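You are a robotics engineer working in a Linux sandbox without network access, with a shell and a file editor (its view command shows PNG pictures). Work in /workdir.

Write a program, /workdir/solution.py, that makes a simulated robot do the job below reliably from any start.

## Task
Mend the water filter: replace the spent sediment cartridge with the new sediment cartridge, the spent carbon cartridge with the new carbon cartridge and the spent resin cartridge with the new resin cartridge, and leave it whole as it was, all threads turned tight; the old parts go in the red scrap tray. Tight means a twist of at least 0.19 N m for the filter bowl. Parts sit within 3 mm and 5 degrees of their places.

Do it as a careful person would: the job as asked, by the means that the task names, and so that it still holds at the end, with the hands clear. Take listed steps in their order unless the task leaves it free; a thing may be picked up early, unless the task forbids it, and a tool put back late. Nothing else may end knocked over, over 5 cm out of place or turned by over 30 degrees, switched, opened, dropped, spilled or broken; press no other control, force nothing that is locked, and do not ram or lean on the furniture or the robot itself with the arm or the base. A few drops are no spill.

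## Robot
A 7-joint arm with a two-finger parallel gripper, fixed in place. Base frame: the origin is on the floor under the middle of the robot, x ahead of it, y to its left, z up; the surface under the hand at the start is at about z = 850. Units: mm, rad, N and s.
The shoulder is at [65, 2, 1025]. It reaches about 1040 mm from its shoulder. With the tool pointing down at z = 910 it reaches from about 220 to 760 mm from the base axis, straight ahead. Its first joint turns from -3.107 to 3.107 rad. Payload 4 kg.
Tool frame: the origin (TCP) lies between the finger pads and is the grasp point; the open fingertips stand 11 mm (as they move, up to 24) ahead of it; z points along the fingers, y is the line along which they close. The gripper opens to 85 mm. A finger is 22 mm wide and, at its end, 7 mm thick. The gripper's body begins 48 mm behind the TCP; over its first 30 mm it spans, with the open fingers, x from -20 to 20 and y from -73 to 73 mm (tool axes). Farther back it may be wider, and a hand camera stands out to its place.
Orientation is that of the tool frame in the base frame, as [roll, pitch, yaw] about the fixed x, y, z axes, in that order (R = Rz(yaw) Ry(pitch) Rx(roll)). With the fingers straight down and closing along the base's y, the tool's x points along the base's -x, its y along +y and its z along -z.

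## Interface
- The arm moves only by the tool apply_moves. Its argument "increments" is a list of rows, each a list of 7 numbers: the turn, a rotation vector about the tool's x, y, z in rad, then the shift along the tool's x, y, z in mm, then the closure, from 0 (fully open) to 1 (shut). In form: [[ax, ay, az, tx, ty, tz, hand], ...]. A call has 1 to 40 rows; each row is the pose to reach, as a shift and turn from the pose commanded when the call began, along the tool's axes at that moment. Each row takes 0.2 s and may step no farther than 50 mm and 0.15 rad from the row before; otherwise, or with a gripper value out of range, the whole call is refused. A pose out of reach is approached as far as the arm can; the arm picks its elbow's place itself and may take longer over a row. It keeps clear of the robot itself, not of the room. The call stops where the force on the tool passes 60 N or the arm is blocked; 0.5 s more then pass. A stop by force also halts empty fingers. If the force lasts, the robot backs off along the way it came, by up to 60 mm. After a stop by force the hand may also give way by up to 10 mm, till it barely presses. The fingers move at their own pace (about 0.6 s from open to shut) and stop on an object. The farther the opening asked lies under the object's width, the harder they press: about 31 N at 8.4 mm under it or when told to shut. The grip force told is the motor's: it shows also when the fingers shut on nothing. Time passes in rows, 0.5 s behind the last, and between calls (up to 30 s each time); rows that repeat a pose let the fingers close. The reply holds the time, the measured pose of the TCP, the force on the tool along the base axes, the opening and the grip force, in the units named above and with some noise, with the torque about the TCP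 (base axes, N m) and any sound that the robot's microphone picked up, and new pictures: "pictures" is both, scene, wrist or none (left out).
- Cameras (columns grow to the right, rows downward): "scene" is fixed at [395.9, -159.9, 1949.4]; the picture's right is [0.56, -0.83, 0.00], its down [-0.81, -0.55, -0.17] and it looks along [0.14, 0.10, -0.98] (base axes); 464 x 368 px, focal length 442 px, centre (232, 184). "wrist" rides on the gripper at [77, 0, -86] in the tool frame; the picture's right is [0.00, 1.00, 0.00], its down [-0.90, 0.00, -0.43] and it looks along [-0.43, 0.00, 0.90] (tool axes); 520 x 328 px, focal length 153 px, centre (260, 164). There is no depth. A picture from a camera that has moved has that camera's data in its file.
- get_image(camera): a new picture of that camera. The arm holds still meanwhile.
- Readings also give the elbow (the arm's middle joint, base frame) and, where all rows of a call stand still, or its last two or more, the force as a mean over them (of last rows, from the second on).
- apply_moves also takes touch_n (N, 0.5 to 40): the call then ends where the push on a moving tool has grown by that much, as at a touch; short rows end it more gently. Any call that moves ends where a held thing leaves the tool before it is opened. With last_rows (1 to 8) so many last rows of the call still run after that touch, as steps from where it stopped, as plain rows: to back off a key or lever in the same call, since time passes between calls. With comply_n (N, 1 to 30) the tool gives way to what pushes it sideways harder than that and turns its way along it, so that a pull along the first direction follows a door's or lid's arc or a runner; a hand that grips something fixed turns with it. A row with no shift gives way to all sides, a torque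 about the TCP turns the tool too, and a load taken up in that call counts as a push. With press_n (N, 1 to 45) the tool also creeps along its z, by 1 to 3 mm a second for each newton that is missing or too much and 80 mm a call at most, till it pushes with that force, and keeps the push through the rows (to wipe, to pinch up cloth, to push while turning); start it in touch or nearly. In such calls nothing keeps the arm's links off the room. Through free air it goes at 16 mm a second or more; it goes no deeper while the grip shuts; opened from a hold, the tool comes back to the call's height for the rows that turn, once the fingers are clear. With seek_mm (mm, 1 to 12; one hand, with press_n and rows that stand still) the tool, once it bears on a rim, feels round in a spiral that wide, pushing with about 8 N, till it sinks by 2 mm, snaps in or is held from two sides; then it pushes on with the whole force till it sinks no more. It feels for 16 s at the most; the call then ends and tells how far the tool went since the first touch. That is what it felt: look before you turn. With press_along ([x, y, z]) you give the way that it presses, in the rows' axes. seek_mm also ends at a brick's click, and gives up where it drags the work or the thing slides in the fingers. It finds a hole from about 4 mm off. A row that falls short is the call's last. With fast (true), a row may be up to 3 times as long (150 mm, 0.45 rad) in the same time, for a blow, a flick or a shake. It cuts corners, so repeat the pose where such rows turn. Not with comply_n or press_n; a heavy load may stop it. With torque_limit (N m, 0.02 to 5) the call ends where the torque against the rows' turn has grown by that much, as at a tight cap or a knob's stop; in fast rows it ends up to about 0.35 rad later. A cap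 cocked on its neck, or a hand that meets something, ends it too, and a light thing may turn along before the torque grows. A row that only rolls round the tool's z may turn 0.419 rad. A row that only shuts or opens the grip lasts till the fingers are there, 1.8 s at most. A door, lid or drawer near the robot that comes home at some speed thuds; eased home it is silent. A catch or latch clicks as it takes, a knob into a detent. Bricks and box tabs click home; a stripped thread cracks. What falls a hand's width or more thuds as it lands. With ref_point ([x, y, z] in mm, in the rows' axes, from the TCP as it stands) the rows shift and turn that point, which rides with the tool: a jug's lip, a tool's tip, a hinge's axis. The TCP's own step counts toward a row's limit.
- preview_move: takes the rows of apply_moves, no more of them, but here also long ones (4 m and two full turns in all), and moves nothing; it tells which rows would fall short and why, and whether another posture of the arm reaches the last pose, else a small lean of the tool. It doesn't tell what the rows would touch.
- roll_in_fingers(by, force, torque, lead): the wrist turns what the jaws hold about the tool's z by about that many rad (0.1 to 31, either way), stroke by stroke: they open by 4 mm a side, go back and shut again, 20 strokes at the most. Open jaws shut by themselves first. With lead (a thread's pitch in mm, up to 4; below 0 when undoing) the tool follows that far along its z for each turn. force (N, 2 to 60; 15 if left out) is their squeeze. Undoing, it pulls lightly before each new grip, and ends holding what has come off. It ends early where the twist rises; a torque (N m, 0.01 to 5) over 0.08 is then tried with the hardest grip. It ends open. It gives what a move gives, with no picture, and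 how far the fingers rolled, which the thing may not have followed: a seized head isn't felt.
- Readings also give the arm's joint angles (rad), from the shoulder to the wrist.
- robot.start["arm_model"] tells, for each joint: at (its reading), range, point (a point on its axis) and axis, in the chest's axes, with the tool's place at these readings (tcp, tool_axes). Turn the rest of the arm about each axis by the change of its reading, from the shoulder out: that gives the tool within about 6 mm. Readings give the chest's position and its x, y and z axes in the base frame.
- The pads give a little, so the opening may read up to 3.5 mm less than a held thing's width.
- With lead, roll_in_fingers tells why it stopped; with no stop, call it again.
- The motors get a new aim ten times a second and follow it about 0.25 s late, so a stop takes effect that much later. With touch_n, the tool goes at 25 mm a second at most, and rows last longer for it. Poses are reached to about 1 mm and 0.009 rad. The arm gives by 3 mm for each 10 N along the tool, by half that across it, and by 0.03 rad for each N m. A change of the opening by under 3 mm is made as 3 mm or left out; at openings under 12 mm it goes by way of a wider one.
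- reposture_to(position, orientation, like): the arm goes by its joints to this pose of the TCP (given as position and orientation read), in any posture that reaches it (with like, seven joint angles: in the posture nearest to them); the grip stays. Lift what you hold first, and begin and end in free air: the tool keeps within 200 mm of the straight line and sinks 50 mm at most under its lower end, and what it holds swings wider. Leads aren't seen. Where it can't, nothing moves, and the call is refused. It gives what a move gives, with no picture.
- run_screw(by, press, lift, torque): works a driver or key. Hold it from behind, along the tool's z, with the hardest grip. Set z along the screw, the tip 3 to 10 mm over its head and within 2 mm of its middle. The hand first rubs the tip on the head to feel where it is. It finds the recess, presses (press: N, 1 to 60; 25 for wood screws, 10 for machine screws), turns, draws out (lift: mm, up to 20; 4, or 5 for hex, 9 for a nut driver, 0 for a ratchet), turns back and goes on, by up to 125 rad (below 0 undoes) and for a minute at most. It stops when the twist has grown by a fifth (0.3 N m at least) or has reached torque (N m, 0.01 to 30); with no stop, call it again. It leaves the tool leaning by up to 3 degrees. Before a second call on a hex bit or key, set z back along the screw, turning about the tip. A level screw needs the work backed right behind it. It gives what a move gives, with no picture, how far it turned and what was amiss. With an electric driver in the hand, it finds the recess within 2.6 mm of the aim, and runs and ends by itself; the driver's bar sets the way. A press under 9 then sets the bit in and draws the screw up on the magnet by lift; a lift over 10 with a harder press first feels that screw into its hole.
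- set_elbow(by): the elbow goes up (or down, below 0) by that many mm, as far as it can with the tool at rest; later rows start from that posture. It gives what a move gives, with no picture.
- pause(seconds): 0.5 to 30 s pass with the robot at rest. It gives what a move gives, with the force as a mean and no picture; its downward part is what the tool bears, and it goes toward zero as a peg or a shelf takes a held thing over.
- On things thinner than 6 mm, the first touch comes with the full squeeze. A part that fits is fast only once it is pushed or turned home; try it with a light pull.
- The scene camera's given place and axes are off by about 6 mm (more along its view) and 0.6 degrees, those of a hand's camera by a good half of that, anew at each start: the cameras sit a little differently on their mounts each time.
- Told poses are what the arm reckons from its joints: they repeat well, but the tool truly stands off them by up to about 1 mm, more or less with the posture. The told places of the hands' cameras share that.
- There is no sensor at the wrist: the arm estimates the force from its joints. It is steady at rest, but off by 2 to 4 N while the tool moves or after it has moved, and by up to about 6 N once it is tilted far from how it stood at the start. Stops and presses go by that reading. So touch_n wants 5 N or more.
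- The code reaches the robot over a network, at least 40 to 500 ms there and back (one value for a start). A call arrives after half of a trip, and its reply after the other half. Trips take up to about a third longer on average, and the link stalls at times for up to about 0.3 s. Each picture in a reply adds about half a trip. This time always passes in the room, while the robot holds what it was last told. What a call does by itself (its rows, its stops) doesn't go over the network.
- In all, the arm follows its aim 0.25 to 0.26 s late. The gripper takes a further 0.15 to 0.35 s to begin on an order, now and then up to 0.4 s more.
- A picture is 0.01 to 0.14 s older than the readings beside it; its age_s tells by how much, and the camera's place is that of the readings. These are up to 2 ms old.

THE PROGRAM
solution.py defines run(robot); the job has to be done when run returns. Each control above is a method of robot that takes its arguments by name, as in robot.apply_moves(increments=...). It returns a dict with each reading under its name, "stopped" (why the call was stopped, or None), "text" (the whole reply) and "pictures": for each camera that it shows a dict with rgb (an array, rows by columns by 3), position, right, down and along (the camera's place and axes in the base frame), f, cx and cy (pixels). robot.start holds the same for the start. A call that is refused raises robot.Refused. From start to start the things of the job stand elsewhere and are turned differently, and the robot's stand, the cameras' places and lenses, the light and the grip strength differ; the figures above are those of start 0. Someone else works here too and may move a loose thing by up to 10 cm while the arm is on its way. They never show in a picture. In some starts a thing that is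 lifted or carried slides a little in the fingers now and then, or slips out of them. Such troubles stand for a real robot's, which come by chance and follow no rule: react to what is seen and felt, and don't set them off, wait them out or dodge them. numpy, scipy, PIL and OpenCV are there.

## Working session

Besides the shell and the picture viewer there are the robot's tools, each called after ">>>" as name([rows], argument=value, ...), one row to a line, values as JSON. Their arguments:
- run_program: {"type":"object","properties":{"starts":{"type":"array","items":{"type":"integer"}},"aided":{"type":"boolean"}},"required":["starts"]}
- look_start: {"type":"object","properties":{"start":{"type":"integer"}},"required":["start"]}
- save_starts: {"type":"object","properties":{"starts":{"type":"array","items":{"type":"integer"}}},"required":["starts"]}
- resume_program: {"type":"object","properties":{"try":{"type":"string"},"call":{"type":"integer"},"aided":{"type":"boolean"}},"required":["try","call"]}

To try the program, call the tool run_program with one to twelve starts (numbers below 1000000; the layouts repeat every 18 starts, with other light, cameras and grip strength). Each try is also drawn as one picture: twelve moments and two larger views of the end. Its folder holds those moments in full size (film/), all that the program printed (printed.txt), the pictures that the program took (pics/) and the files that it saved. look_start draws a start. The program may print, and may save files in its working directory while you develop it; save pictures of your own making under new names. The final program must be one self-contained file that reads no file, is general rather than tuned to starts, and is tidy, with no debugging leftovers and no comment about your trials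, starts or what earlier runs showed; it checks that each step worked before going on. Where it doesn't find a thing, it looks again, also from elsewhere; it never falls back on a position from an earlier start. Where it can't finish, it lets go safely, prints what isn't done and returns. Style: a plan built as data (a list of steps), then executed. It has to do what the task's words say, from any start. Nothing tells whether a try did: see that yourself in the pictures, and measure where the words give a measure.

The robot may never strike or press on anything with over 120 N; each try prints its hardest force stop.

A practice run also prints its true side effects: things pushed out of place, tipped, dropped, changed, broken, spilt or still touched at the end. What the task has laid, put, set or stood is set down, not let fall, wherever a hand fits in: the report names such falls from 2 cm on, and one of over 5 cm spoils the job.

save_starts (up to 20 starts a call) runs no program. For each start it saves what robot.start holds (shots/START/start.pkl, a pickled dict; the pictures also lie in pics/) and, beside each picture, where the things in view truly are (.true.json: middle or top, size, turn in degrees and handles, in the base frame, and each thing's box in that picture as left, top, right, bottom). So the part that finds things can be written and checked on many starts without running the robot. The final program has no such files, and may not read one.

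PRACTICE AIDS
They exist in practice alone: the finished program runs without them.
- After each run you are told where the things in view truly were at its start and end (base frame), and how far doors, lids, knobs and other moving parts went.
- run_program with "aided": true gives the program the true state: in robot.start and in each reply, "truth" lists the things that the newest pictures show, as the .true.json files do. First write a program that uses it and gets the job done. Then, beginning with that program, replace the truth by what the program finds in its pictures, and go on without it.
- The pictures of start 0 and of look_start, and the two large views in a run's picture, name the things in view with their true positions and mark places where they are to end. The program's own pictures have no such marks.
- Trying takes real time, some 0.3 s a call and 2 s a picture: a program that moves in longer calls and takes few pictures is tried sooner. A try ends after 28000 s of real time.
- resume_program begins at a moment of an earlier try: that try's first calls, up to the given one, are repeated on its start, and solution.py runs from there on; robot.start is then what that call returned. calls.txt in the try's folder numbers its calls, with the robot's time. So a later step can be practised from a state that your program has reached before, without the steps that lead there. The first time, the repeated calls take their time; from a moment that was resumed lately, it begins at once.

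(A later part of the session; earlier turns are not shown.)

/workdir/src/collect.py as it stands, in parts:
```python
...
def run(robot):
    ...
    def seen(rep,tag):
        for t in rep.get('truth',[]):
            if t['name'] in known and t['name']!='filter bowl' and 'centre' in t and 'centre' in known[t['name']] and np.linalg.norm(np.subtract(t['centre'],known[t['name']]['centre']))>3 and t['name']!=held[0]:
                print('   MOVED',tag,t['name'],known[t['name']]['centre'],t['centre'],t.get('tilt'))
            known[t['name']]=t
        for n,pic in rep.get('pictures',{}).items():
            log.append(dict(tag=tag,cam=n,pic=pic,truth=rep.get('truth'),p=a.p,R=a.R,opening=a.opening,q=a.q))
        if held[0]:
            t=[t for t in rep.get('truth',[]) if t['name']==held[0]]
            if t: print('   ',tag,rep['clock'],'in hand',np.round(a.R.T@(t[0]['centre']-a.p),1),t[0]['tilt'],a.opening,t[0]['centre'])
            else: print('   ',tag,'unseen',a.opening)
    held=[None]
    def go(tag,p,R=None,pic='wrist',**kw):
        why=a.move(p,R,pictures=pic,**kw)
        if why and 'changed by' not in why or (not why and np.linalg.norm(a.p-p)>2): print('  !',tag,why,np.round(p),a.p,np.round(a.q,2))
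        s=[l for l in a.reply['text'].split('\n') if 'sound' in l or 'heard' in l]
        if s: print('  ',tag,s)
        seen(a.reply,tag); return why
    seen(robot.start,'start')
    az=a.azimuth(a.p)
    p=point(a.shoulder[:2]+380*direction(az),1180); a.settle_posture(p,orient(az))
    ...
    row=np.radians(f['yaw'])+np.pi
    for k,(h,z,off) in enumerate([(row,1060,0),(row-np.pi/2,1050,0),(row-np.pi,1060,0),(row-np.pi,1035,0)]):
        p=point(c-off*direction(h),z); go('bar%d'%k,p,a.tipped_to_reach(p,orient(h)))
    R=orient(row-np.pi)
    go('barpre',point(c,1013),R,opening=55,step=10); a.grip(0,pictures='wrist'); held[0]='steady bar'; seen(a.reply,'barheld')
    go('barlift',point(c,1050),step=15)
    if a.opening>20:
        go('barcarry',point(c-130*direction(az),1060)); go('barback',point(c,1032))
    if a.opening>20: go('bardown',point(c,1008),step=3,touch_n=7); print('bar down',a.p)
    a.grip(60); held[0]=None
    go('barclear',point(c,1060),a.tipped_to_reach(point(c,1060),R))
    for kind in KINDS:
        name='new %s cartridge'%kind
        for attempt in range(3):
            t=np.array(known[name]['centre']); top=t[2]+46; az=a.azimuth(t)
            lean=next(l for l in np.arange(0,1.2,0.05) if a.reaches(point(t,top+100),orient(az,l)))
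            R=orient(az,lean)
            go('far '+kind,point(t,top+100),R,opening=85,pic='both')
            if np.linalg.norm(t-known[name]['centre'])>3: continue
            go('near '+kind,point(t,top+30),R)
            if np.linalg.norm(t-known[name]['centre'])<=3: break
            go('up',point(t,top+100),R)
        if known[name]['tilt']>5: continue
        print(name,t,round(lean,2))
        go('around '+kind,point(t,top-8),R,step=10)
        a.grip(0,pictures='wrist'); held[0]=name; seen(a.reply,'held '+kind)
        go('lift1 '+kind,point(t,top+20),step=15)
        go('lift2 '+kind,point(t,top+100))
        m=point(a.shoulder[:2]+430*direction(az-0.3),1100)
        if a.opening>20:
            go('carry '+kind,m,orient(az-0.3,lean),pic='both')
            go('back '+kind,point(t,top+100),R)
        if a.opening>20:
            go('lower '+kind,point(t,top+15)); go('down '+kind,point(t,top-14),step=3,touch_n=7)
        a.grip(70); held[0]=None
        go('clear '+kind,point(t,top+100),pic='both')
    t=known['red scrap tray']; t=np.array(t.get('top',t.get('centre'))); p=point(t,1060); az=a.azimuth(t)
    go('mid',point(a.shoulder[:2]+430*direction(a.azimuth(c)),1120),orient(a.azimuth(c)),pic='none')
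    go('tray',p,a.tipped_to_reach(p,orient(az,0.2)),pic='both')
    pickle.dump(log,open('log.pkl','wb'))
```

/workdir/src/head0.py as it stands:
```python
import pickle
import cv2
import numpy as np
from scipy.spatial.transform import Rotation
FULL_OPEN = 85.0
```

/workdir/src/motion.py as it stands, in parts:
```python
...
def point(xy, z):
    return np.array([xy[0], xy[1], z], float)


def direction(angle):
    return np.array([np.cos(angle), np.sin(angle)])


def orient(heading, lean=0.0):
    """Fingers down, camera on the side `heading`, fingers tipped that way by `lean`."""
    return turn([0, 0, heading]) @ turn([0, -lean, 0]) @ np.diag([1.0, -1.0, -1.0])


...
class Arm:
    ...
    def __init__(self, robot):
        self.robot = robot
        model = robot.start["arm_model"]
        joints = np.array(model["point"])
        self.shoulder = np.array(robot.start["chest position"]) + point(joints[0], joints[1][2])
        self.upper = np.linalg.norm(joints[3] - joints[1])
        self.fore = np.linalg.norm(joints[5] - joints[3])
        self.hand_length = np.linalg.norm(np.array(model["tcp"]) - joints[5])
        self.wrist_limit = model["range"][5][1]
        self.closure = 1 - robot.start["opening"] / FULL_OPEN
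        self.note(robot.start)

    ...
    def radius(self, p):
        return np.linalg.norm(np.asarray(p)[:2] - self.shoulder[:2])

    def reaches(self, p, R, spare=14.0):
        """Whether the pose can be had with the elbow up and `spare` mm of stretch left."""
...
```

>>> run_program(starts=[10,12,14,16,2,7], aided=true)

```text
start 10: the program crashed; ended at 6 s after 2 calls; force stops 0; side effects: none; picture: runs/007_start10/film.png
truly, at the start (base frame, mm): water filter base middle [282.0, -533.0, 876.0], turned -94.0 degrees; new sediment cartridge middle [606.0, -343.0, 896.0], turned 60.0 degrees; new carbon cartridge middle [482.0, -469.0, 896.0], turned -91.0 degrees; new resin cartridge middle [465.0, -238.0, 896.0], turned 33.0 degrees; steady bar middle [282.0, -533.0, 995.0], turned -94.0 degrees; filter bowl middle [288.0, -451.0, 943.0], turned -94.0 degrees; filter bowl middle [282.0, -533.0, 943.0], turned -94.0 degrees; filter bowl middle [276.0, -614.0, 943.0], turned -94.0 degrees; spent sediment cartridge middle [288.0, -451.0, 932.0], turned -94.0 degrees; spent carbon cartridge middle [282.0, -533.0, 932.0], turned -94.0 degrees; spent resin cartridge middle [276.0, -614.0, 932.0], turned -94.0 degrees; red scrap tray top [130.0, -773.0, 854.0], turned -131.0 degrees; toilet roll middle [124.0, -279.0, 900.0], turned -122.0 degrees; empty shampoo bottle middle [67.0, -477.0, 907.0], turned -138.0 degrees; guest soap middle [265.0, -138.0, 862.0], turned -133.0 degrees; amber shade middle [392.0, -96.0, 857.0], turned -134.0 degrees
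truly, at the end (base frame, mm): water filter base middle [282.0, -533.0, 876.0], turned -94.0 degrees; new sediment cartridge middle [606.0, -343.0, 896.0], turned 60.0 degrees; new carbon cartridge middle [482.0, -469.0, 896.0], turned -91.0 degrees; new resin cartridge middle [465.0, -238.0, 896.0], turned 33.0 degrees; steady bar middle [282.0, -533.0, 995.0], turned -94.0 degrees; filter bowl middle [288.0, -451.0, 943.0], turned -94.0 degrees; filter bowl middle [282.0, -533.0, 943.0], turned -94.0 degrees; filter bowl middle [276.0, -614.0, 943.0], turned -94.0 degrees; spent sediment cartridge middle [288.0, -451.0, 932.0], turned -94.0 degrees; spent carbon cartridge middle [282.0, -533.0, 932.0], turned -94.0 degrees; red scrap tray top [130.0, -773.0, 854.0], turned -131.0 degrees; toilet roll middle [124.0, -279.0, 900.0], turned -122.0 degrees; empty shampoo bottle middle [67.0, -477.0, 907.0], turned -138.0 degrees; guest soap middle [265.0, -138.0, 862.0], turned -133.0 degrees
Traceback (most recent call last):
  File "solution.py", line 188, in run
    go('survey',p,orient(az,0.35),pic='both')
    ~~^^^^^^^^^^^^^^^^^^^^^^^^^^^^^^^^^^^^^^^
  File "solution.py", line 178, in go
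    why=a.move(p,R,pictures=pic,**kw)
  File "solution.py", line 143, in move
    reply = self.rows(poses[k:k + longest], pictures=pictures if last else "none", **options)
  File "solution.py", line 114, in rows
    reply = self.robot.apply_moves(increments=rows, **options)
Refused: -0.0011764705882353343 is not a number from 0 to 1

start 12: the program crashed; ended at 9 s after 2 calls; force stops 0; side effects: none; picture: runs/007_start12/film.png
truly, at the start (base frame, mm): water filter base middle [682.0, -50.0, 876.0], turned -130.0 degrees; new sediment cartridge middle [593.0, 203.0, 896.0], turned -36.0 degrees; new carbon cartridge middle [587.0, 323.0, 896.0], turned 63.0 degrees; new resin cartridge middle [765.0, 188.0, 896.0], turned 22.0 degrees; steady bar middle [682.0, -50.0, 995.0], turned -130.0 degrees; filter bowl middle [736.0, 13.0, 943.0], turned -130.0 degrees; filter bowl middle [682.0, -50.0, 943.0], turned -130.0 degrees; filter bowl middle [629.0, -112.0, 943.0], turned -130.0 degrees; spent sediment cartridge middle [736.0, 13.0, 932.0], turned -130.0 degrees; spent carbon cartridge middle [682.0, -50.0, 932.0], turned -130.0 degrees; spent resin cartridge middle [629.0, -112.0, 932.0], turned -130.0 degrees; red scrap tray top [675.0, -316.0, 854.0], turned -99.0 degrees; empty shampoo bottle middle [485.0, -140.0, 907.0], turned -93.0 degrees; toilet roll middle [385.0, 40.0, 900.0], turned -77.0 degrees; red scrap tray middle [675.0, -316.0, 865.0], turned -99.0 degrees
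truly, at the end (base frame, mm): water filter base middle [682.0, -50.0, 876.0], turned -130.0 degrees; new sediment cartridge middle [593.0, 203.0, 896.0], turned -36.0 degrees; new carbon cartridge middle [587.0, 323.0, 896.0], turned 63.0 degrees; new resin cartridge middle [765.0, 188.0, 896.0], turned 22.0 degrees; steady bar middle [682.0, -50.0, 995.0], turned -130.0 degrees; filter bowl middle [736.0, 13.0, 943.0], turned -130.0 degrees; filter bowl middle [682.0, -50.0, 943.0], turned -130.0 degrees; filter bowl middle [629.0, -112.0, 943.0], turned -130.0 degrees; spent sediment cartridge middle [736.0, 13.0, 932.0], turned -130.0 degrees; spent carbon cartridge middle [682.0, -50.0, 932.0], turned -130.0 degrees; spent resin cartridge middle [629.0, -112.0, 932.0], turned -130.0 degrees; red scrap tray top [675.0, -316.0, 854.0], turned -99.0 degrees; empty shampoo bottle middle [485.0, -140.0, 907.0], turned -93.0 degrees; toilet roll middle [385.0, 40.0, 900.0], turned -77.0 degrees; red scrap tray middle [675.0, -316.0, 865.0], turned -99.0 degrees
Traceback (most recent call last):
  File "solution.py", line 188, in run
    go('survey',p,orient(az,0.35),pic='both')
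    ~~^^^^^^^^^^^^^^^^^^^^^^^^^^^^^^^^^^^^^^^
  File "solution.py", line 178, in go
    why=a.move(p,R,pictures=pic,**kw)
  File "solution.py", line 143, in move
    reply = self.rows(poses[k:k + longest], pictures=pictures if last else "none", **options)
  File "solution.py", line 114, in rows
    reply = self.robot.apply_moves(increments=rows, **options)
Refused: -0.0023529411764706687 is not a number from 0 to 1

start 14: the program ran to its end; ended at 132 s after 53 calls; force stops 0; side effects: none; picture: runs/007_start14/film.png
truly, at the start (base frame, mm): water filter base middle [514.0, 216.0, 876.0], turned -110.0 degrees; new sediment cartridge middle [671.0, 432.0, 896.0], turned -148.0 degrees; new carbon cartridge middle [488.0, 405.0, 896.0], turned 83.0 degrees; new resin cartridge middle [658.0, 638.0, 896.0], turned -150.0 degrees; steady bar middle [514.0, 216.0, 995.0], turned -110.0 degrees; filter bowl middle [542.0, 293.0, 943.0], turned -110.0 degrees; filter bowl middle [514.0, 216.0, 943.0], turned -110.0 degrees; filter bowl middle [487.0, 139.0, 943.0], turned -110.0 degrees; spent sediment cartridge middle [542.0, 293.0, 932.0], turned -110.0 degrees; spent carbon cartridge middle [514.0, 216.0, 932.0], turned -110.0 degrees; spent resin cartridge middle [487.0, 139.0, 932.0], turned -110.0 degrees; red scrap tray top [549.0, -59.0, 854.0], turned -87.0 degrees; empty shampoo bottle middle [385.0, 110.0, 907.0], turned -93.0 degrees; toilet roll middle [285.0, 290.0, 900.0], turned -77.0 degrees; red scrap tray middle [549.0, -59.0, 865.0], turned -87.0 degrees
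truly, at the end (base frame, mm): water filter base middle [514.0, 216.0, 876.0], turned -110.0 degrees; new sediment cartridge middle [663.0, 417.0, 869.0], turned 135.0 degrees; new carbon cartridge middle [488.0, 405.0, 896.0], turned 82.0 degrees; new resin cartridge middle [658.0, 638.0, 896.0], turned -150.0 degrees; steady bar middle [513.0, 216.0, 995.0], turned -110.0 degrees; filter bowl middle [542.0, 293.0, 943.0], turned -110.0 degrees; filter bowl middle [514.0, 216.0, 943.0], turned -110.0 degrees; filter bowl middle [487.0, 139.0, 943.0], turned -110.0 degrees; spent sediment cartridge middle [542.0, 293.0, 932.0], turned -110.0 degrees; spent carbon cartridge middle [514.0, 216.0, 932.0], turned -110.0 degrees; spent resin cartridge middle [487.0, 139.0, 932.0], turned -110.0 degrees; red scrap tray top [549.0, -59.0, 854.0], turned -87.0 degrees; red scrap tray middle [549.0, -59.0, 865.0], turned -87.0 degrees; uv sanitizer start button middle [728.0, -105.0, 888.0], slid to -0.0 (shut 0.0, open 3.0); gold ring middle [542.0, -225.0, 857.0], turned 90.0 degrees; silver ring middle [542.0, -260.0, 857.0], turned 90.0 degrees
truly, parts that move: nail lamp start button slides from 0 (shut) to 3 (open) mm: -0 at the start, -0 to -0 on the way, -0 at the end; battery tester button slides from 0 (shut) to 3 (open) mm: -0 at the start, -0 to -0 on the way, -0 at the end; toothbrush button slides from 0 (shut) to 3 (open) mm: -0 at the start, -0 to -0 on the way, -0 at the end; uv sanitizer start button slides from 0 (shut) to 3 (open) mm: -0 at the start, -0 to -0 on the way, -0 at the end
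    barheld 25.9 in hand [ 0.4 -0.2 18.1] 0 33.9 [514.0, 216.0, 995.0]
    barlift 27.8 in hand [-0.4 -0.1 18.4] 0 33.9 [514.0, 216.0, 1032.0]
    barcarry 29.6 in hand [-0.1 -0.5 18.1] 0 33.9 [397.0, 160.0, 1042.0]
    barback 31.5 in hand [ 0.7  0.  17.9] 0 33.9 [514.0, 215.0, 1013.0]
    bardown 34.4 in hand [ 0.6  0.1 18. ] 0 33.9 [514.0, 215.0, 995.0]
bar down [ 514.3  215.5 1013. ]
new sediment cartridge [671. 432. 896.] 0.35
    held sediment 50.7 in hand [-13.6   0.4  35.4] 0 37.1 [671.0, 431.0, 896.0]
    lift1 sediment 52.4 in hand [-13.9  -0.1  35.2] 0 37.1 [670.0, 431.0, 924.0]
    lift2 sediment 54.0 in hand [-13.3  -0.2  35.5] 0 37.1 [670.0, 432.0, 1004.0]
    carry sediment 57.3 in hand [ 0.7  0.4 37.9] 23 36.7 [481.0, 138.0, 1064.0]
    back sediment 60.7 in hand [ 0.5  0.7 37.6] 23 36.7 [683.0, 439.0, 1007.0]
    lower sediment 62.4 in hand [ 1.3  0.2 37.7] 23 36.7 [683.0, 439.0, 921.0]
    down sediment 65.7 in hand [ 1.3  0.5 37.6] 23 36.7 [684.0, 440.0, 900.0]
   MOVED clear sediment new sediment cartridge [684.0, 440.0, 900.0] [663.0, 417.0, 869.0] 89
new carbon cartridge [488. 405. 896.] 0.0
    held carbon 78.1 in hand [ 0.4  0.3 38.5] 0 37.1 [488.0, 405.0, 896.0]
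    lift1 carbon 79.7 in hand [ 0.6 -0.3 38.6] 0 37.1 [488.0, 405.0, 924.0]
    lift2 carbon 81.3 in hand [-0.1 -0.1 38.4] 0 37.1 [488.0, 405.0, 1004.0]
    carry carbon 83.8 in hand [ 0.4  0.6 38.9] 0 37.1 [446.0, 190.0, 1061.0]
    back carbon 86.4 in hand [ 0.1 -0.1 38.3] 0 37.1 [488.0, 405.0, 1003.0]
    lower carbon 88.1 in hand [ 0.1  0.4 38.2] 0 37.1 [488.0, 404.0, 918.0]
    down carbon 91.3 in hand [ 0.2 -0.2 38.6] 0 37.1 [488.0, 405.0, 896.0]
new resin cartridge [658. 638. 896.] 0.7
    held resin 104.3 in hand [-25.2  -0.1  29. ] 0 37.1 [658.0, 638.0, 896.0]
    lift1 resin 105.9 in hand [-25.3   0.4  29.4] 0 37.1 [658.0, 637.0, 923.0]
    lift2 resin 107.6 in hand [-25.4   0.7  28.9] 0 37.1 [657.0, 637.0, 1004.0]
    carry resin 111.2 in hand [-25.2  -0.2  28.7] 0 37.1 [432.0, 213.0, 1061.0]
    back resin 115.2 in hand [-25.4  -0.4  29.4] 0 37.1 [658.0, 638.0, 1003.0]
    lower resin 116.8 in hand [-25.4   0.3  29.6] 0 37.1 [658.0, 637.0, 919.0]
    down resin 120.2 in hand [-25.4   0.6  29. ] 0 37.1 [658.0, 637.0, 896.0]

start 16: the program crashed; ended at 9 s after 2 calls; force stops 0; side effects: none; picture: runs/007_start16/film.png
truly, at the start (base frame, mm): water filter base middle [527.0, -46.0, 876.0], turned -109.0 degrees; new sediment cartridge middle [487.0, 301.0, 896.0], turned -178.0 degrees; new carbon cartridge middle [660.0, 264.0, 896.0], turned -95.0 degrees; new resin cartridge middle [490.0, 165.0, 896.0], turned -178.0 degrees; steady bar middle [527.0, -46.0, 995.0], turned -109.0 degrees; filter bowl middle [554.0, 32.0, 943.0], turned -109.0 degrees; filter bowl middle [527.0, -46.0, 943.0], turned -109.0 degrees; filter bowl middle [500.0, -123.0, 943.0], turned -109.0 degrees; spent sediment cartridge middle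 [554.0, 32.0, 932.0], turned -109.0 degrees; spent carbon cartridge middle [527.0, -46.0, 932.0], turned -109.0 degrees; spent resin cartridge middle [500.0, -123.0, 932.0], turned -109.0 degrees; red scrap tray top [578.0, -317.0, 854.0], turned -80.0 degrees; empty shampoo bottle middle [385.0, -140.0, 907.0], turned -93.0 degrees; toilet roll middle [285.0, 40.0, 900.0], turned -77.0 degrees; red scrap tray middle [578.0, -317.0, 865.0], turned -80.0 degrees; nail lamp start button middle [767.0, -51.0, 958.0], slid to -0.0 (shut 0.0, open 3.0)
truly, at the end (base frame, mm): water filter base middle [527.0, -46.0, 876.0], turned -109.0 degrees; new sediment cartridge middle [487.0, 301.0, 896.0], turned -178.0 degrees; new carbon cartridge middle [660.0, 264.0, 896.0], turned -95.0 degrees; new resin cartridge middle [490.0, 165.0, 896.0], turned -178.0 degrees; steady bar middle [527.0, -46.0, 995.0], turned -109.0 degrees; filter bowl middle [554.0, 32.0, 943.0], turned -109.0 degrees; filter bowl middle [527.0, -46.0, 943.0], turned -109.0 degrees; filter bowl middle [500.0, -123.0, 943.0], turned -109.0 degrees; spent sediment cartridge middle [554.0, 32.0, 932.0], turned -109.0 degrees; spent carbon cartridge middle [527.0, -46.0, 932.0], turned -109.0 degrees; spent resin cartridge middle [500.0, -123.0, 932.0], turned -109.0 degrees; red scrap tray top [578.0, -317.0, 854.0], turned -80.0 degrees; empty shampoo bottle middle [385.0, -140.0, 907.0], turned -93.0 degrees; toilet roll middle [285.0, 40.0, 900.0], turned -77.0 degrees; red scrap tray middle [578.0, -317.0, 865.0], turned -80.0 degrees; nail lamp start button middle [767.0, -51.0, 958.0], slid to -0.0 (shut 0.0, open 3.0)
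truly, parts that move: nail lamp start button slides from 0 (shut) to 3 (open) mm: -0 at the start, -0 to -0 on the way, -0 at the end
Traceback (most recent call last):
  File "solution.py", line 188, in run
    go('survey',p,orient(az,0.35),pic='both')
    ~~^^^^^^^^^^^^^^^^^^^^^^^^^^^^^^^^^^^^^^^
  File "solution.py", line 178, in go
    why=a.move(p,R,pictures=pic,**kw)
  File "solution.py", line 143, in move
    reply = self.rows(poses[k:k + longest], pictures=pictures if last else "none", **options)
  File "solution.py", line 114, in rows
    reply = self.robot.apply_moves(increments=rows, **options)
Refused: -0.003529411764705781 is not a number from 0 to 1

start 2: the program ran to its end; ended at 99 s after 52 calls; force stops 0; side effects: none; picture: runs/007_start2/film.png
truly, at the start (base frame, mm): water filter base middle [561.0, -98.0, 876.0], turned -70.0 degrees; new sediment cartridge middle [537.0, 139.0, 901.0], turned 17.0 degrees; new carbon cartridge middle [655.0, 129.0, 896.0], turned -112.0 degrees; new resin cartridge middle [506.0, 268.0, 901.0], turned -139.0 degrees; steady bar middle [561.0, -98.0, 995.0], turned -70.0 degrees; filter bowl middle [532.0, -21.0, 943.0], turned -70.0 degrees; filter bowl middle [561.0, -98.0, 943.0], turned -70.0 degrees; filter bowl middle [589.0, -175.0, 943.0], turned -70.0 degrees; spent sediment cartridge middle [532.0, -21.0, 932.0], turned -70.0 degrees; spent carbon cartridge middle [561.0, -98.0, 932.0], turned -70.0 degrees; spent resin cartridge middle [589.0, -175.0, 932.0], turned -70.0 degrees; red scrap tray top [577.0, -379.0, 854.0], turned -82.0 degrees; amber shade middle [345.0, 260.0, 857.0], turned -89.0 degrees; guest soap middle [285.0, 140.0, 862.0], turned -88.0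 degrees; saturday lid of the weekly pill box middle [482.0, 385.0, 874.0], turned to -0.0 degrees (shut 0.0, open 120.0); new cartridge tray middle [535.0, 183.0, 854.0], turned -85.0 degrees
truly, at the end (base frame, mm): water filter base middle [525.0, -105.0, 876.0], turned -53.0 degrees; new sediment cartridge middle [537.0, 139.0, 901.0], turned 16.0 degrees; new carbon cartridge middle [656.0, 131.0, 896.0], turned -112.0 degrees; new resin cartridge middle [506.0, 268.0, 901.0], turned -139.0 degrees; steady bar middle [526.0, -106.0, 995.0], turned -53.0 degrees; filter bowl middle [475.0, -40.0, 943.0], turned -53.0 degrees; filter bowl middle [525.0, -105.0, 943.0], turned -53.0 degrees; filter bowl middle [575.0, -170.0, 943.0], turned -53.0 degrees; spent sediment cartridge middle [476.0, -40.0, 932.0], turned -50.0 degrees; spent carbon cartridge middle [525.0, -105.0, 932.0], turned -54.0 degrees; spent resin cartridge middle [575.0, -171.0, 932.0], turned -53.0 degrees; red scrap tray top [577.0, -379.0, 854.0], turned -82.0 degrees; red scrap tray middle [577.0, -379.0, 865.0], turned -82.0 degrees; uv sanitizer start button middle [728.0, -455.0, 888.0], slid to -0.0 (shut 0.0, open 3.0); uv sanitizer lid middle [799.0, -380.0, 922.0], turned to -0.0 degrees (shut 0.0, open 105.0); uv sanitizer middle [800.0, -380.0, 882.0], turned -90.0 degrees
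truly, parts that move: saturday lid of the weekly pill box turns from 0 (shut) to 120 (open) degrees: -0 at the start, -0 to -0 on the way, -0 at the end; nail lamp start button slides from 0 (shut) to 3 (open) mm: -0 at the start, -0 to -0 on the way, -0 at the end; battery tester button slides from 0 (shut) to 3 (open) mm: -0 at the start, -0 to -0 on the way, -0 at the end; friday lid of the weekly pill box turns from 0 (shut) to 120 (open) degrees: -0 at the start, -0 to -0 on the way, -0 at the end; uv sanitizer start button slides from 0 (shut) to 3 (open) mm: -0 at the start, -0 to -0 on the way, -0 at the end; uv sanitizer lid turns from 0 (shut) to 105 (open) degrees: -0 at the start, -0 to -0 on the way, -0 at the end
995.0]
    barlift 27.2 in hand [ 0.   0.1 23.2] 0 33.9 [561.0, -98.0, 1027.0]
    barcarry 28.6 in hand [ 0.1 -0.4 23. ] 0 33.9 [433.0, -73.0, 1037.0]
    barback 30.2 in hand [-0.  -0.6 22.7] 0 33.9 [562.0, -98.0, 1009.0]
    bardown 32.3 in hand [ 0.1  0.4 23. ] 0 33.9 [561.0, -98.0, 995.0]
bar down [ 561.4  -97.8 1018. ]
new sediment cartridge [537. 139. 901.] 0.0
    held sediment 42.6 in hand [-0.1 -0.2 37.4] 0 37.4 [537.0, 139.0, 901.0]
    lift1 sediment 43.8 in hand [-0.4 -0.7 37.5] 0 37.4 [536.0, 139.0, 930.0]
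    lift2 sediment 45.0 in hand [-0.5 -0.1 37.3] 0 37.4 [536.0, 139.0, 1010.0]
    carry sediment 46.6 in hand [-1.   0.4 37.6] 1 37.4 [488.0, -7.0, 1063.0]
    back sediment 48.3 in hand [-0.4  0.2 37.8] 0 37.4 [537.0, 139.0, 1009.0]
    lower sediment 49.5 in hand [-0.1 -0.4 37.5] 0 37.4 [537.0, 139.0, 924.0]
    down sediment 52.3 in hand [-0.5 -0.6 37.8] 0 37.4 [537.0, 139.0, 901.0]
new carbon cartridge [655. 129. 896.] 0.0
    held carbon 61.4 in hand [-0.6 -0.2 38.9] 0 36.8 [654.0, 130.0, 896.0]
    lift1 carbon 62.5 in hand [ 0.3 -0.4 38.5] 0 36.8 [655.0, 129.0, 923.0]
    lift2 carbon 63.8 in hand [-0.2  0.3 39. ] 0 36.8 [655.0, 129.0, 1003.0]
   MOVED carry carbon water filter base [561.0, -98.0, 876.0] [525.0, -105.0, 876.0] 0
   MOVED carry carbon steady bar [562.0, -98.0, 995.0] [526.0, -106.0, 995.0] 0
   MOVED carry carbon spent sediment cartridge [532.0, -21.0, 932.0] [476.0, -40.0, 932.0] 0
   MOVED carry carbon spent carbon cartridge [561.0, -98.0, 932.0] [525.0, -105.0, 932.0] 0
   MOVED carry carbon spent resin cartridge [589.0, -175.0, 932.0] [575.0, -171.0, 932.0] 0
    carry carbon 65.8 in hand [ 0.2 -1.1 39.2] 1 36.8 [489.0, -36.0, 1061.0]
    back carbon 67.8 in hand [ 0.3 -1.6 38.7] 1 36.8 [655.0, 131.0, 1003.0]
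    lower carbon 69.0 in hand [ 0.8 -1.2 39. ] 1 36.8 [656.0, 130.0, 918.0]
    down carbon 71.8 in hand [ 0.7 -0.8 39.4] 1 36.8 [656.0, 130.0, 896.0]
new resin cartridge [506. 268. 901.] 0.0
    held resin 81.3 in hand [ 0.2 -0.1 38.5] 1 36.8 [506.0, 268.0, 901.0]
    lift1 resin 82.5 in hand [-0.1 -0.1 38.1] 1 36.8 [506.0, 268.0, 929.0]
    lift2 resin 83.7 in hand [ 0.1 -0.1 38.1] 1 36.8 [506.0, 268.0, 1009.0]
    carry resin 85.3 in hand [ 0.5  0.2 38.8] 1 36.8 [478.0, 102.0, 1061.0]
    back resin 87.0 in hand [ 0.4 -0.2 38.1] 0 36.8 [506.0, 269.0, 1009.0]
    lower resin 88.2 in hand [ 0.5 -0.2 37.9] 0 36.8 [506.0, 268.0, 924.0]
    down resin 91.1 in hand [-0.  -0.1 38.5] 0 36.8 [506.0, 268.0, 901.0]

start 7: the program crashed; ended at 7 s after 2 calls; force stops 0; side effects: none; picture: runs/007_start7/film.png
truly, at the start (base frame, mm): water filter base middle [613.0, -162.0, 876.0], turned -90.0 degrees; new sediment cartridge middle [676.0, 60.0, 896.0], turned 15.0 degrees; new carbon cartridge middle [502.0, 1.0, 896.0], turned -163.0 degrees; new resin cartridge middle [486.0, 159.0, 896.0], turned 151.0 degrees; steady bar middle [613.0, -162.0, 995.0], turned -90.0 degrees; filter bowl middle [613.0, -80.0, 943.0], turned -90.0 degrees; filter bowl middle [613.0, -162.0, 943.0], turned -90.0 degrees; filter bowl middle [613.0, -244.0, 943.0], turned -90.0 degrees; spent sediment cartridge middle [613.0, -80.0, 932.0], turned -90.0 degrees; spent carbon cartridge middle [613.0, -162.0, 932.0], turned -90.0 degrees; spent resin cartridge middle [613.0, -244.0, 932.0], turned -90.0 degrees; red scrap tray top [513.0, -428.0, 854.0], turned -86.0 degrees; empty shampoo bottle middle [385.0, -290.0, 907.0], turned -93.0 degrees; toilet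 roll middle [285.0, -110.0, 900.0], turned -77.0 degrees; red scrap tray middle [513.0, -428.0, 865.0], turned -86.0 degrees
truly, at the end (base frame, mm): water filter base middle [613.0, -162.0, 876.0], turned -90.0 degrees; new sediment cartridge middle [676.0, 60.0, 896.0], turned 15.0 degrees; new carbon cartridge middle [502.0, 1.0, 896.0], turned -163.0 degrees; new resin cartridge middle [486.0, 159.0, 896.0], turned 151.0 degrees; steady bar middle [613.0, -162.0, 995.0], turned -90.0 degrees; filter bowl middle [613.0, -80.0, 943.0], turned -90.0 degrees; filter bowl middle [613.0, -162.0, 943.0], turned -90.0 degrees; filter bowl middle [613.0, -244.0, 943.0], turned -90.0 degrees; spent sediment cartridge middle [613.0, -80.0, 932.0], turned -90.0 degrees; spent carbon cartridge middle [613.0, -162.0, 932.0], turned -90.0 degrees; spent resin cartridge middle [613.0, -244.0, 932.0], turned -90.0 degrees; red scrap tray top [513.0, -428.0, 854.0], turned -86.0 degrees; empty shampoo bottle middle [385.0, -290.0, 907.0], turned -93.0 degrees; toilet roll middle [285.0, -110.0, 900.0], turned -77.0 degrees; red scrap tray middle [513.0, -428.0, 865.0], turned -86.0 degrees
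Traceback (most recent call last):
  File "solution.py", line 188, in run
    go('survey',p,orient(az,0.35),pic='both')
    ~~^^^^^^^^^^^^^^^^^^^^^^^^^^^^^^^^^^^^^^^
  File "solution.py", line 178, in go
    why=a.move(p,R,pictures=pic,**kw)
  File "solution.py", line 143, in move
    reply = self.rows(poses[k:k + longest], pictures=pictures if last else "none", **options)
  File "solution.py", line 114, in rows
    reply = self.robot.apply_moves(increments=rows, **options)
Refused: -0.0023529411764706687 is not a number from 0 to 1
```

```bash
cd /workdir; ls runs
```

```text
002_start0
003_start0
004_start0
005_start0
006_start0
007_start10
007_start12
007_start14
007_start16
007_start2
007_start7
```

```bash
cd /workdir; head -5 runs/007_start2/printed.txt; ls runs/007_start2; python3 - <<'E'
import pickle,numpy as np
for s in (2,14):
    L=pickle.load(open(f'runs/007_start{s}/log.pkl','rb'))
    for e in L[:14]:
        if e['cam']=='wrist': print(e['tag'],e['p'],e['opening'],np.round(e['q'],2),e['pic']['age_s'])
E
```

```text
    barheld 25.8 in hand [ 0.1 -0.4 18.1] 0 33.9 [561.0, -98.0, 995.0]
    barlift 27.2 in hand [ 0.   0.1 23.2] 0 33.9 [561.0, -98.0, 1027.0]
    barcarry 28.6 in hand [ 0.1 -0.4 23. ] 0 33.9 [433.0, -73.0, 1037.0]
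    barback 30.2 in hand [-0.  -0.6 22.7] 0 33.9 [562.0, -98.0, 1009.0]
    bardown 32.3 in hand [ 0.1  0.4 23. ] 0 33.9 [561.0, -98.0, 995.0]
calls.txt
film
film.png
log.pkl
pics
printed.txt
solution.py
start [ 393.7  238.  1136. ] 85.0 [ 0.5   0.24 -0.16  1.3   0.04  1.61  2.49] 0.082
survey [ 471.8  -80.9 1180.1] 85.0 [ 0.03 -0.    0.23  1.5  -0.    1.3   0.01] 0.104
bar0 [ 561.3  -97.9 1060.2] 85.0 [-0.22  0.49 -0.04  1.16  0.02  1.49  2.1 ] 0.095
bar1 [ 561.2  -98.3 1049.9] 85.0 [-0.02  0.49  0.31  1.21 -0.15  1.46  0.66] 0.077
bar2 [ 560.8  -98.  1059.6] 85.0 [ 0.17  0.53  0.67  1.19 -0.32  1.53 -0.78] 0.093
bar3 [ 561.   -97.7 1035.5] 85.0 [ 0.18  0.54  0.66  1.25 -0.32  1.46 -0.77] 0.081
barpre [ 560.7  -98.1 1012.7] 55.3 [ 0.18  0.55  0.65  1.31 -0.33  1.39 -0.76] 0.094
barheld [ 560.6  -98.  1013.1] 33.9 [ 0.18  0.55  0.65  1.31 -0.33  1.39 -0.76] 0.107
barlift [ 561.2  -97.9 1050.2] 33.9 [ 0.17  0.53  0.66  1.21 -0.31  1.5  -0.78] 0.086
barcarry [ 432.7  -73.  1060. ] 33.9 [ 0.36  0.19  0.68  1.64 -0.12  1.36 -0.88] 0.076
barback [ 561.5  -98.2 1031.7] 33.9 [ 0.18  0.55  0.67  1.26 -0.33  1.44 -0.77] 0.105
bardown [ 561.4  -97.8 1018. ] 33.9 [ 0.18  0.55  0.66  1.29 -0.33  1.41 -0.76] 0.079
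start [ 370.7   67.2 1158.9] 85.0 [ 2.06 -0.44  1.25  1.52  0.42  1.75  2.39] 0.038
survey [ 438.8  180.3 1180.2] 85.0 [ 0.16  0.01 -0.28  1.48  0.    1.3   0.  ] 0.026
bar0 [ 513.7  215.7 1060. ] 85.0 [ 0.24  0.49 -0.35  1.19  0.16  1.48  0.66] 0.031
bar1 [ 514.3  216.1 1050.8] 85.0 [ 0.44  0.47 -0.01  1.23  0.01  1.44 -0.8 ] 0.047
bar2 [ 513.7  216.  1059.7] 85.0 [ 0.61  0.47  0.29  1.21 -0.13  1.48 -2.26] 0.039
bar3 [ 514.1  215.8 1034.6] 85.0 [ 0.61  0.48  0.29  1.28 -0.14  1.4  -2.25] 0.026
barpre [ 514.   216.5 1012.8] 55.4 [ 0.61  0.49  0.29  1.33 -0.14  1.34 -2.25] 0.028
barheld [ 514.   216.4 1013.1] 33.9 [ 0.61  0.49  0.29  1.33 -0.14  1.34 -2.25] 0.026
barlift [ 513.8  215.6 1050.4] 33.9 [ 0.61  0.47  0.29  1.24 -0.14  1.45 -2.25] 0.034
barcarry [ 396.5  160.1 1060.1] 33.9 [ 0.68  0.16  0.29  1.65 -0.05  1.35 -2.3 ] 0.042
barback [ 514.3  215.6 1030.9] 33.9 [ 0.61  0.48  0.29  1.29 -0.14  1.39 -2.25] 0.03
bardown [ 514.3  215.5 1013. ] 33.9 [ 0.61  0.49  0.29  1.33 -0.14  1.34 -2.24] 0.048
```

```bash
cd /workdir; python3 - <<'E'
s=open('src/motion.py').read()
s=s.replace('self.closure = 1 - robot.start["opening"] / FULL_OPEN','self.closure = 0.0')
open('src/motion.py','w').write(s)
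s=open('src/collect.py').read()
s=s.replace("""            if t: print('   ',tag,rep['clock'],'in hand',np.round(a.R.T@(t[0]['centre']-a.p),1),t[0]['tilt'],a.opening,t[0]['centre'])
""","""            if t:
                h=a.R.T@(t[0]['centre']-a.p)
                if 'held' in tag: prev[0]=h
                if np.linalg.norm(h-prev[0])>1.6: print('   ',tag,rep['clock'],'in hand',np.round(prev[0],1),np.round(h,1),t[0]['tilt'],a.opening,t[0]['centre'],rep['stopped'] or '')
                prev[0]=h
""").replace("held=[None]\n","held=[None]; prev=[None]\n")
s=s.replace("a.reaches(point(t,top+100),orient(az,l))","a.reaches(point(t,top+100),orient(az,l))").replace("        print(name,t,round(lean,2))\n","").replace("; print('bar down',a.p)","")
s=s.replace("""            go('carry '+kind,m,orient(az-0.3,lean),pic='both')
""","""            go('up '+kind,point(a.shoulder[:2]+min(a.radius(t),560)*direction(az),1110),pic='none')
            go('carry '+kind,point(m,1110),orient(az-0.3,lean),pic='both')
            go('up '+kind,point(a.shoulder[:2]+min(a.radius(t),560)*direction(az),1110),R,pic='none')
""").replace("        if held[0]:\n","        if held[0] and rep.get('pictures'):\n")
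open('src/collect.py','w').write(s)
E
cat src/head0.py src/motion.py src/collect.py > solution.py
```

```text
(no output)
```

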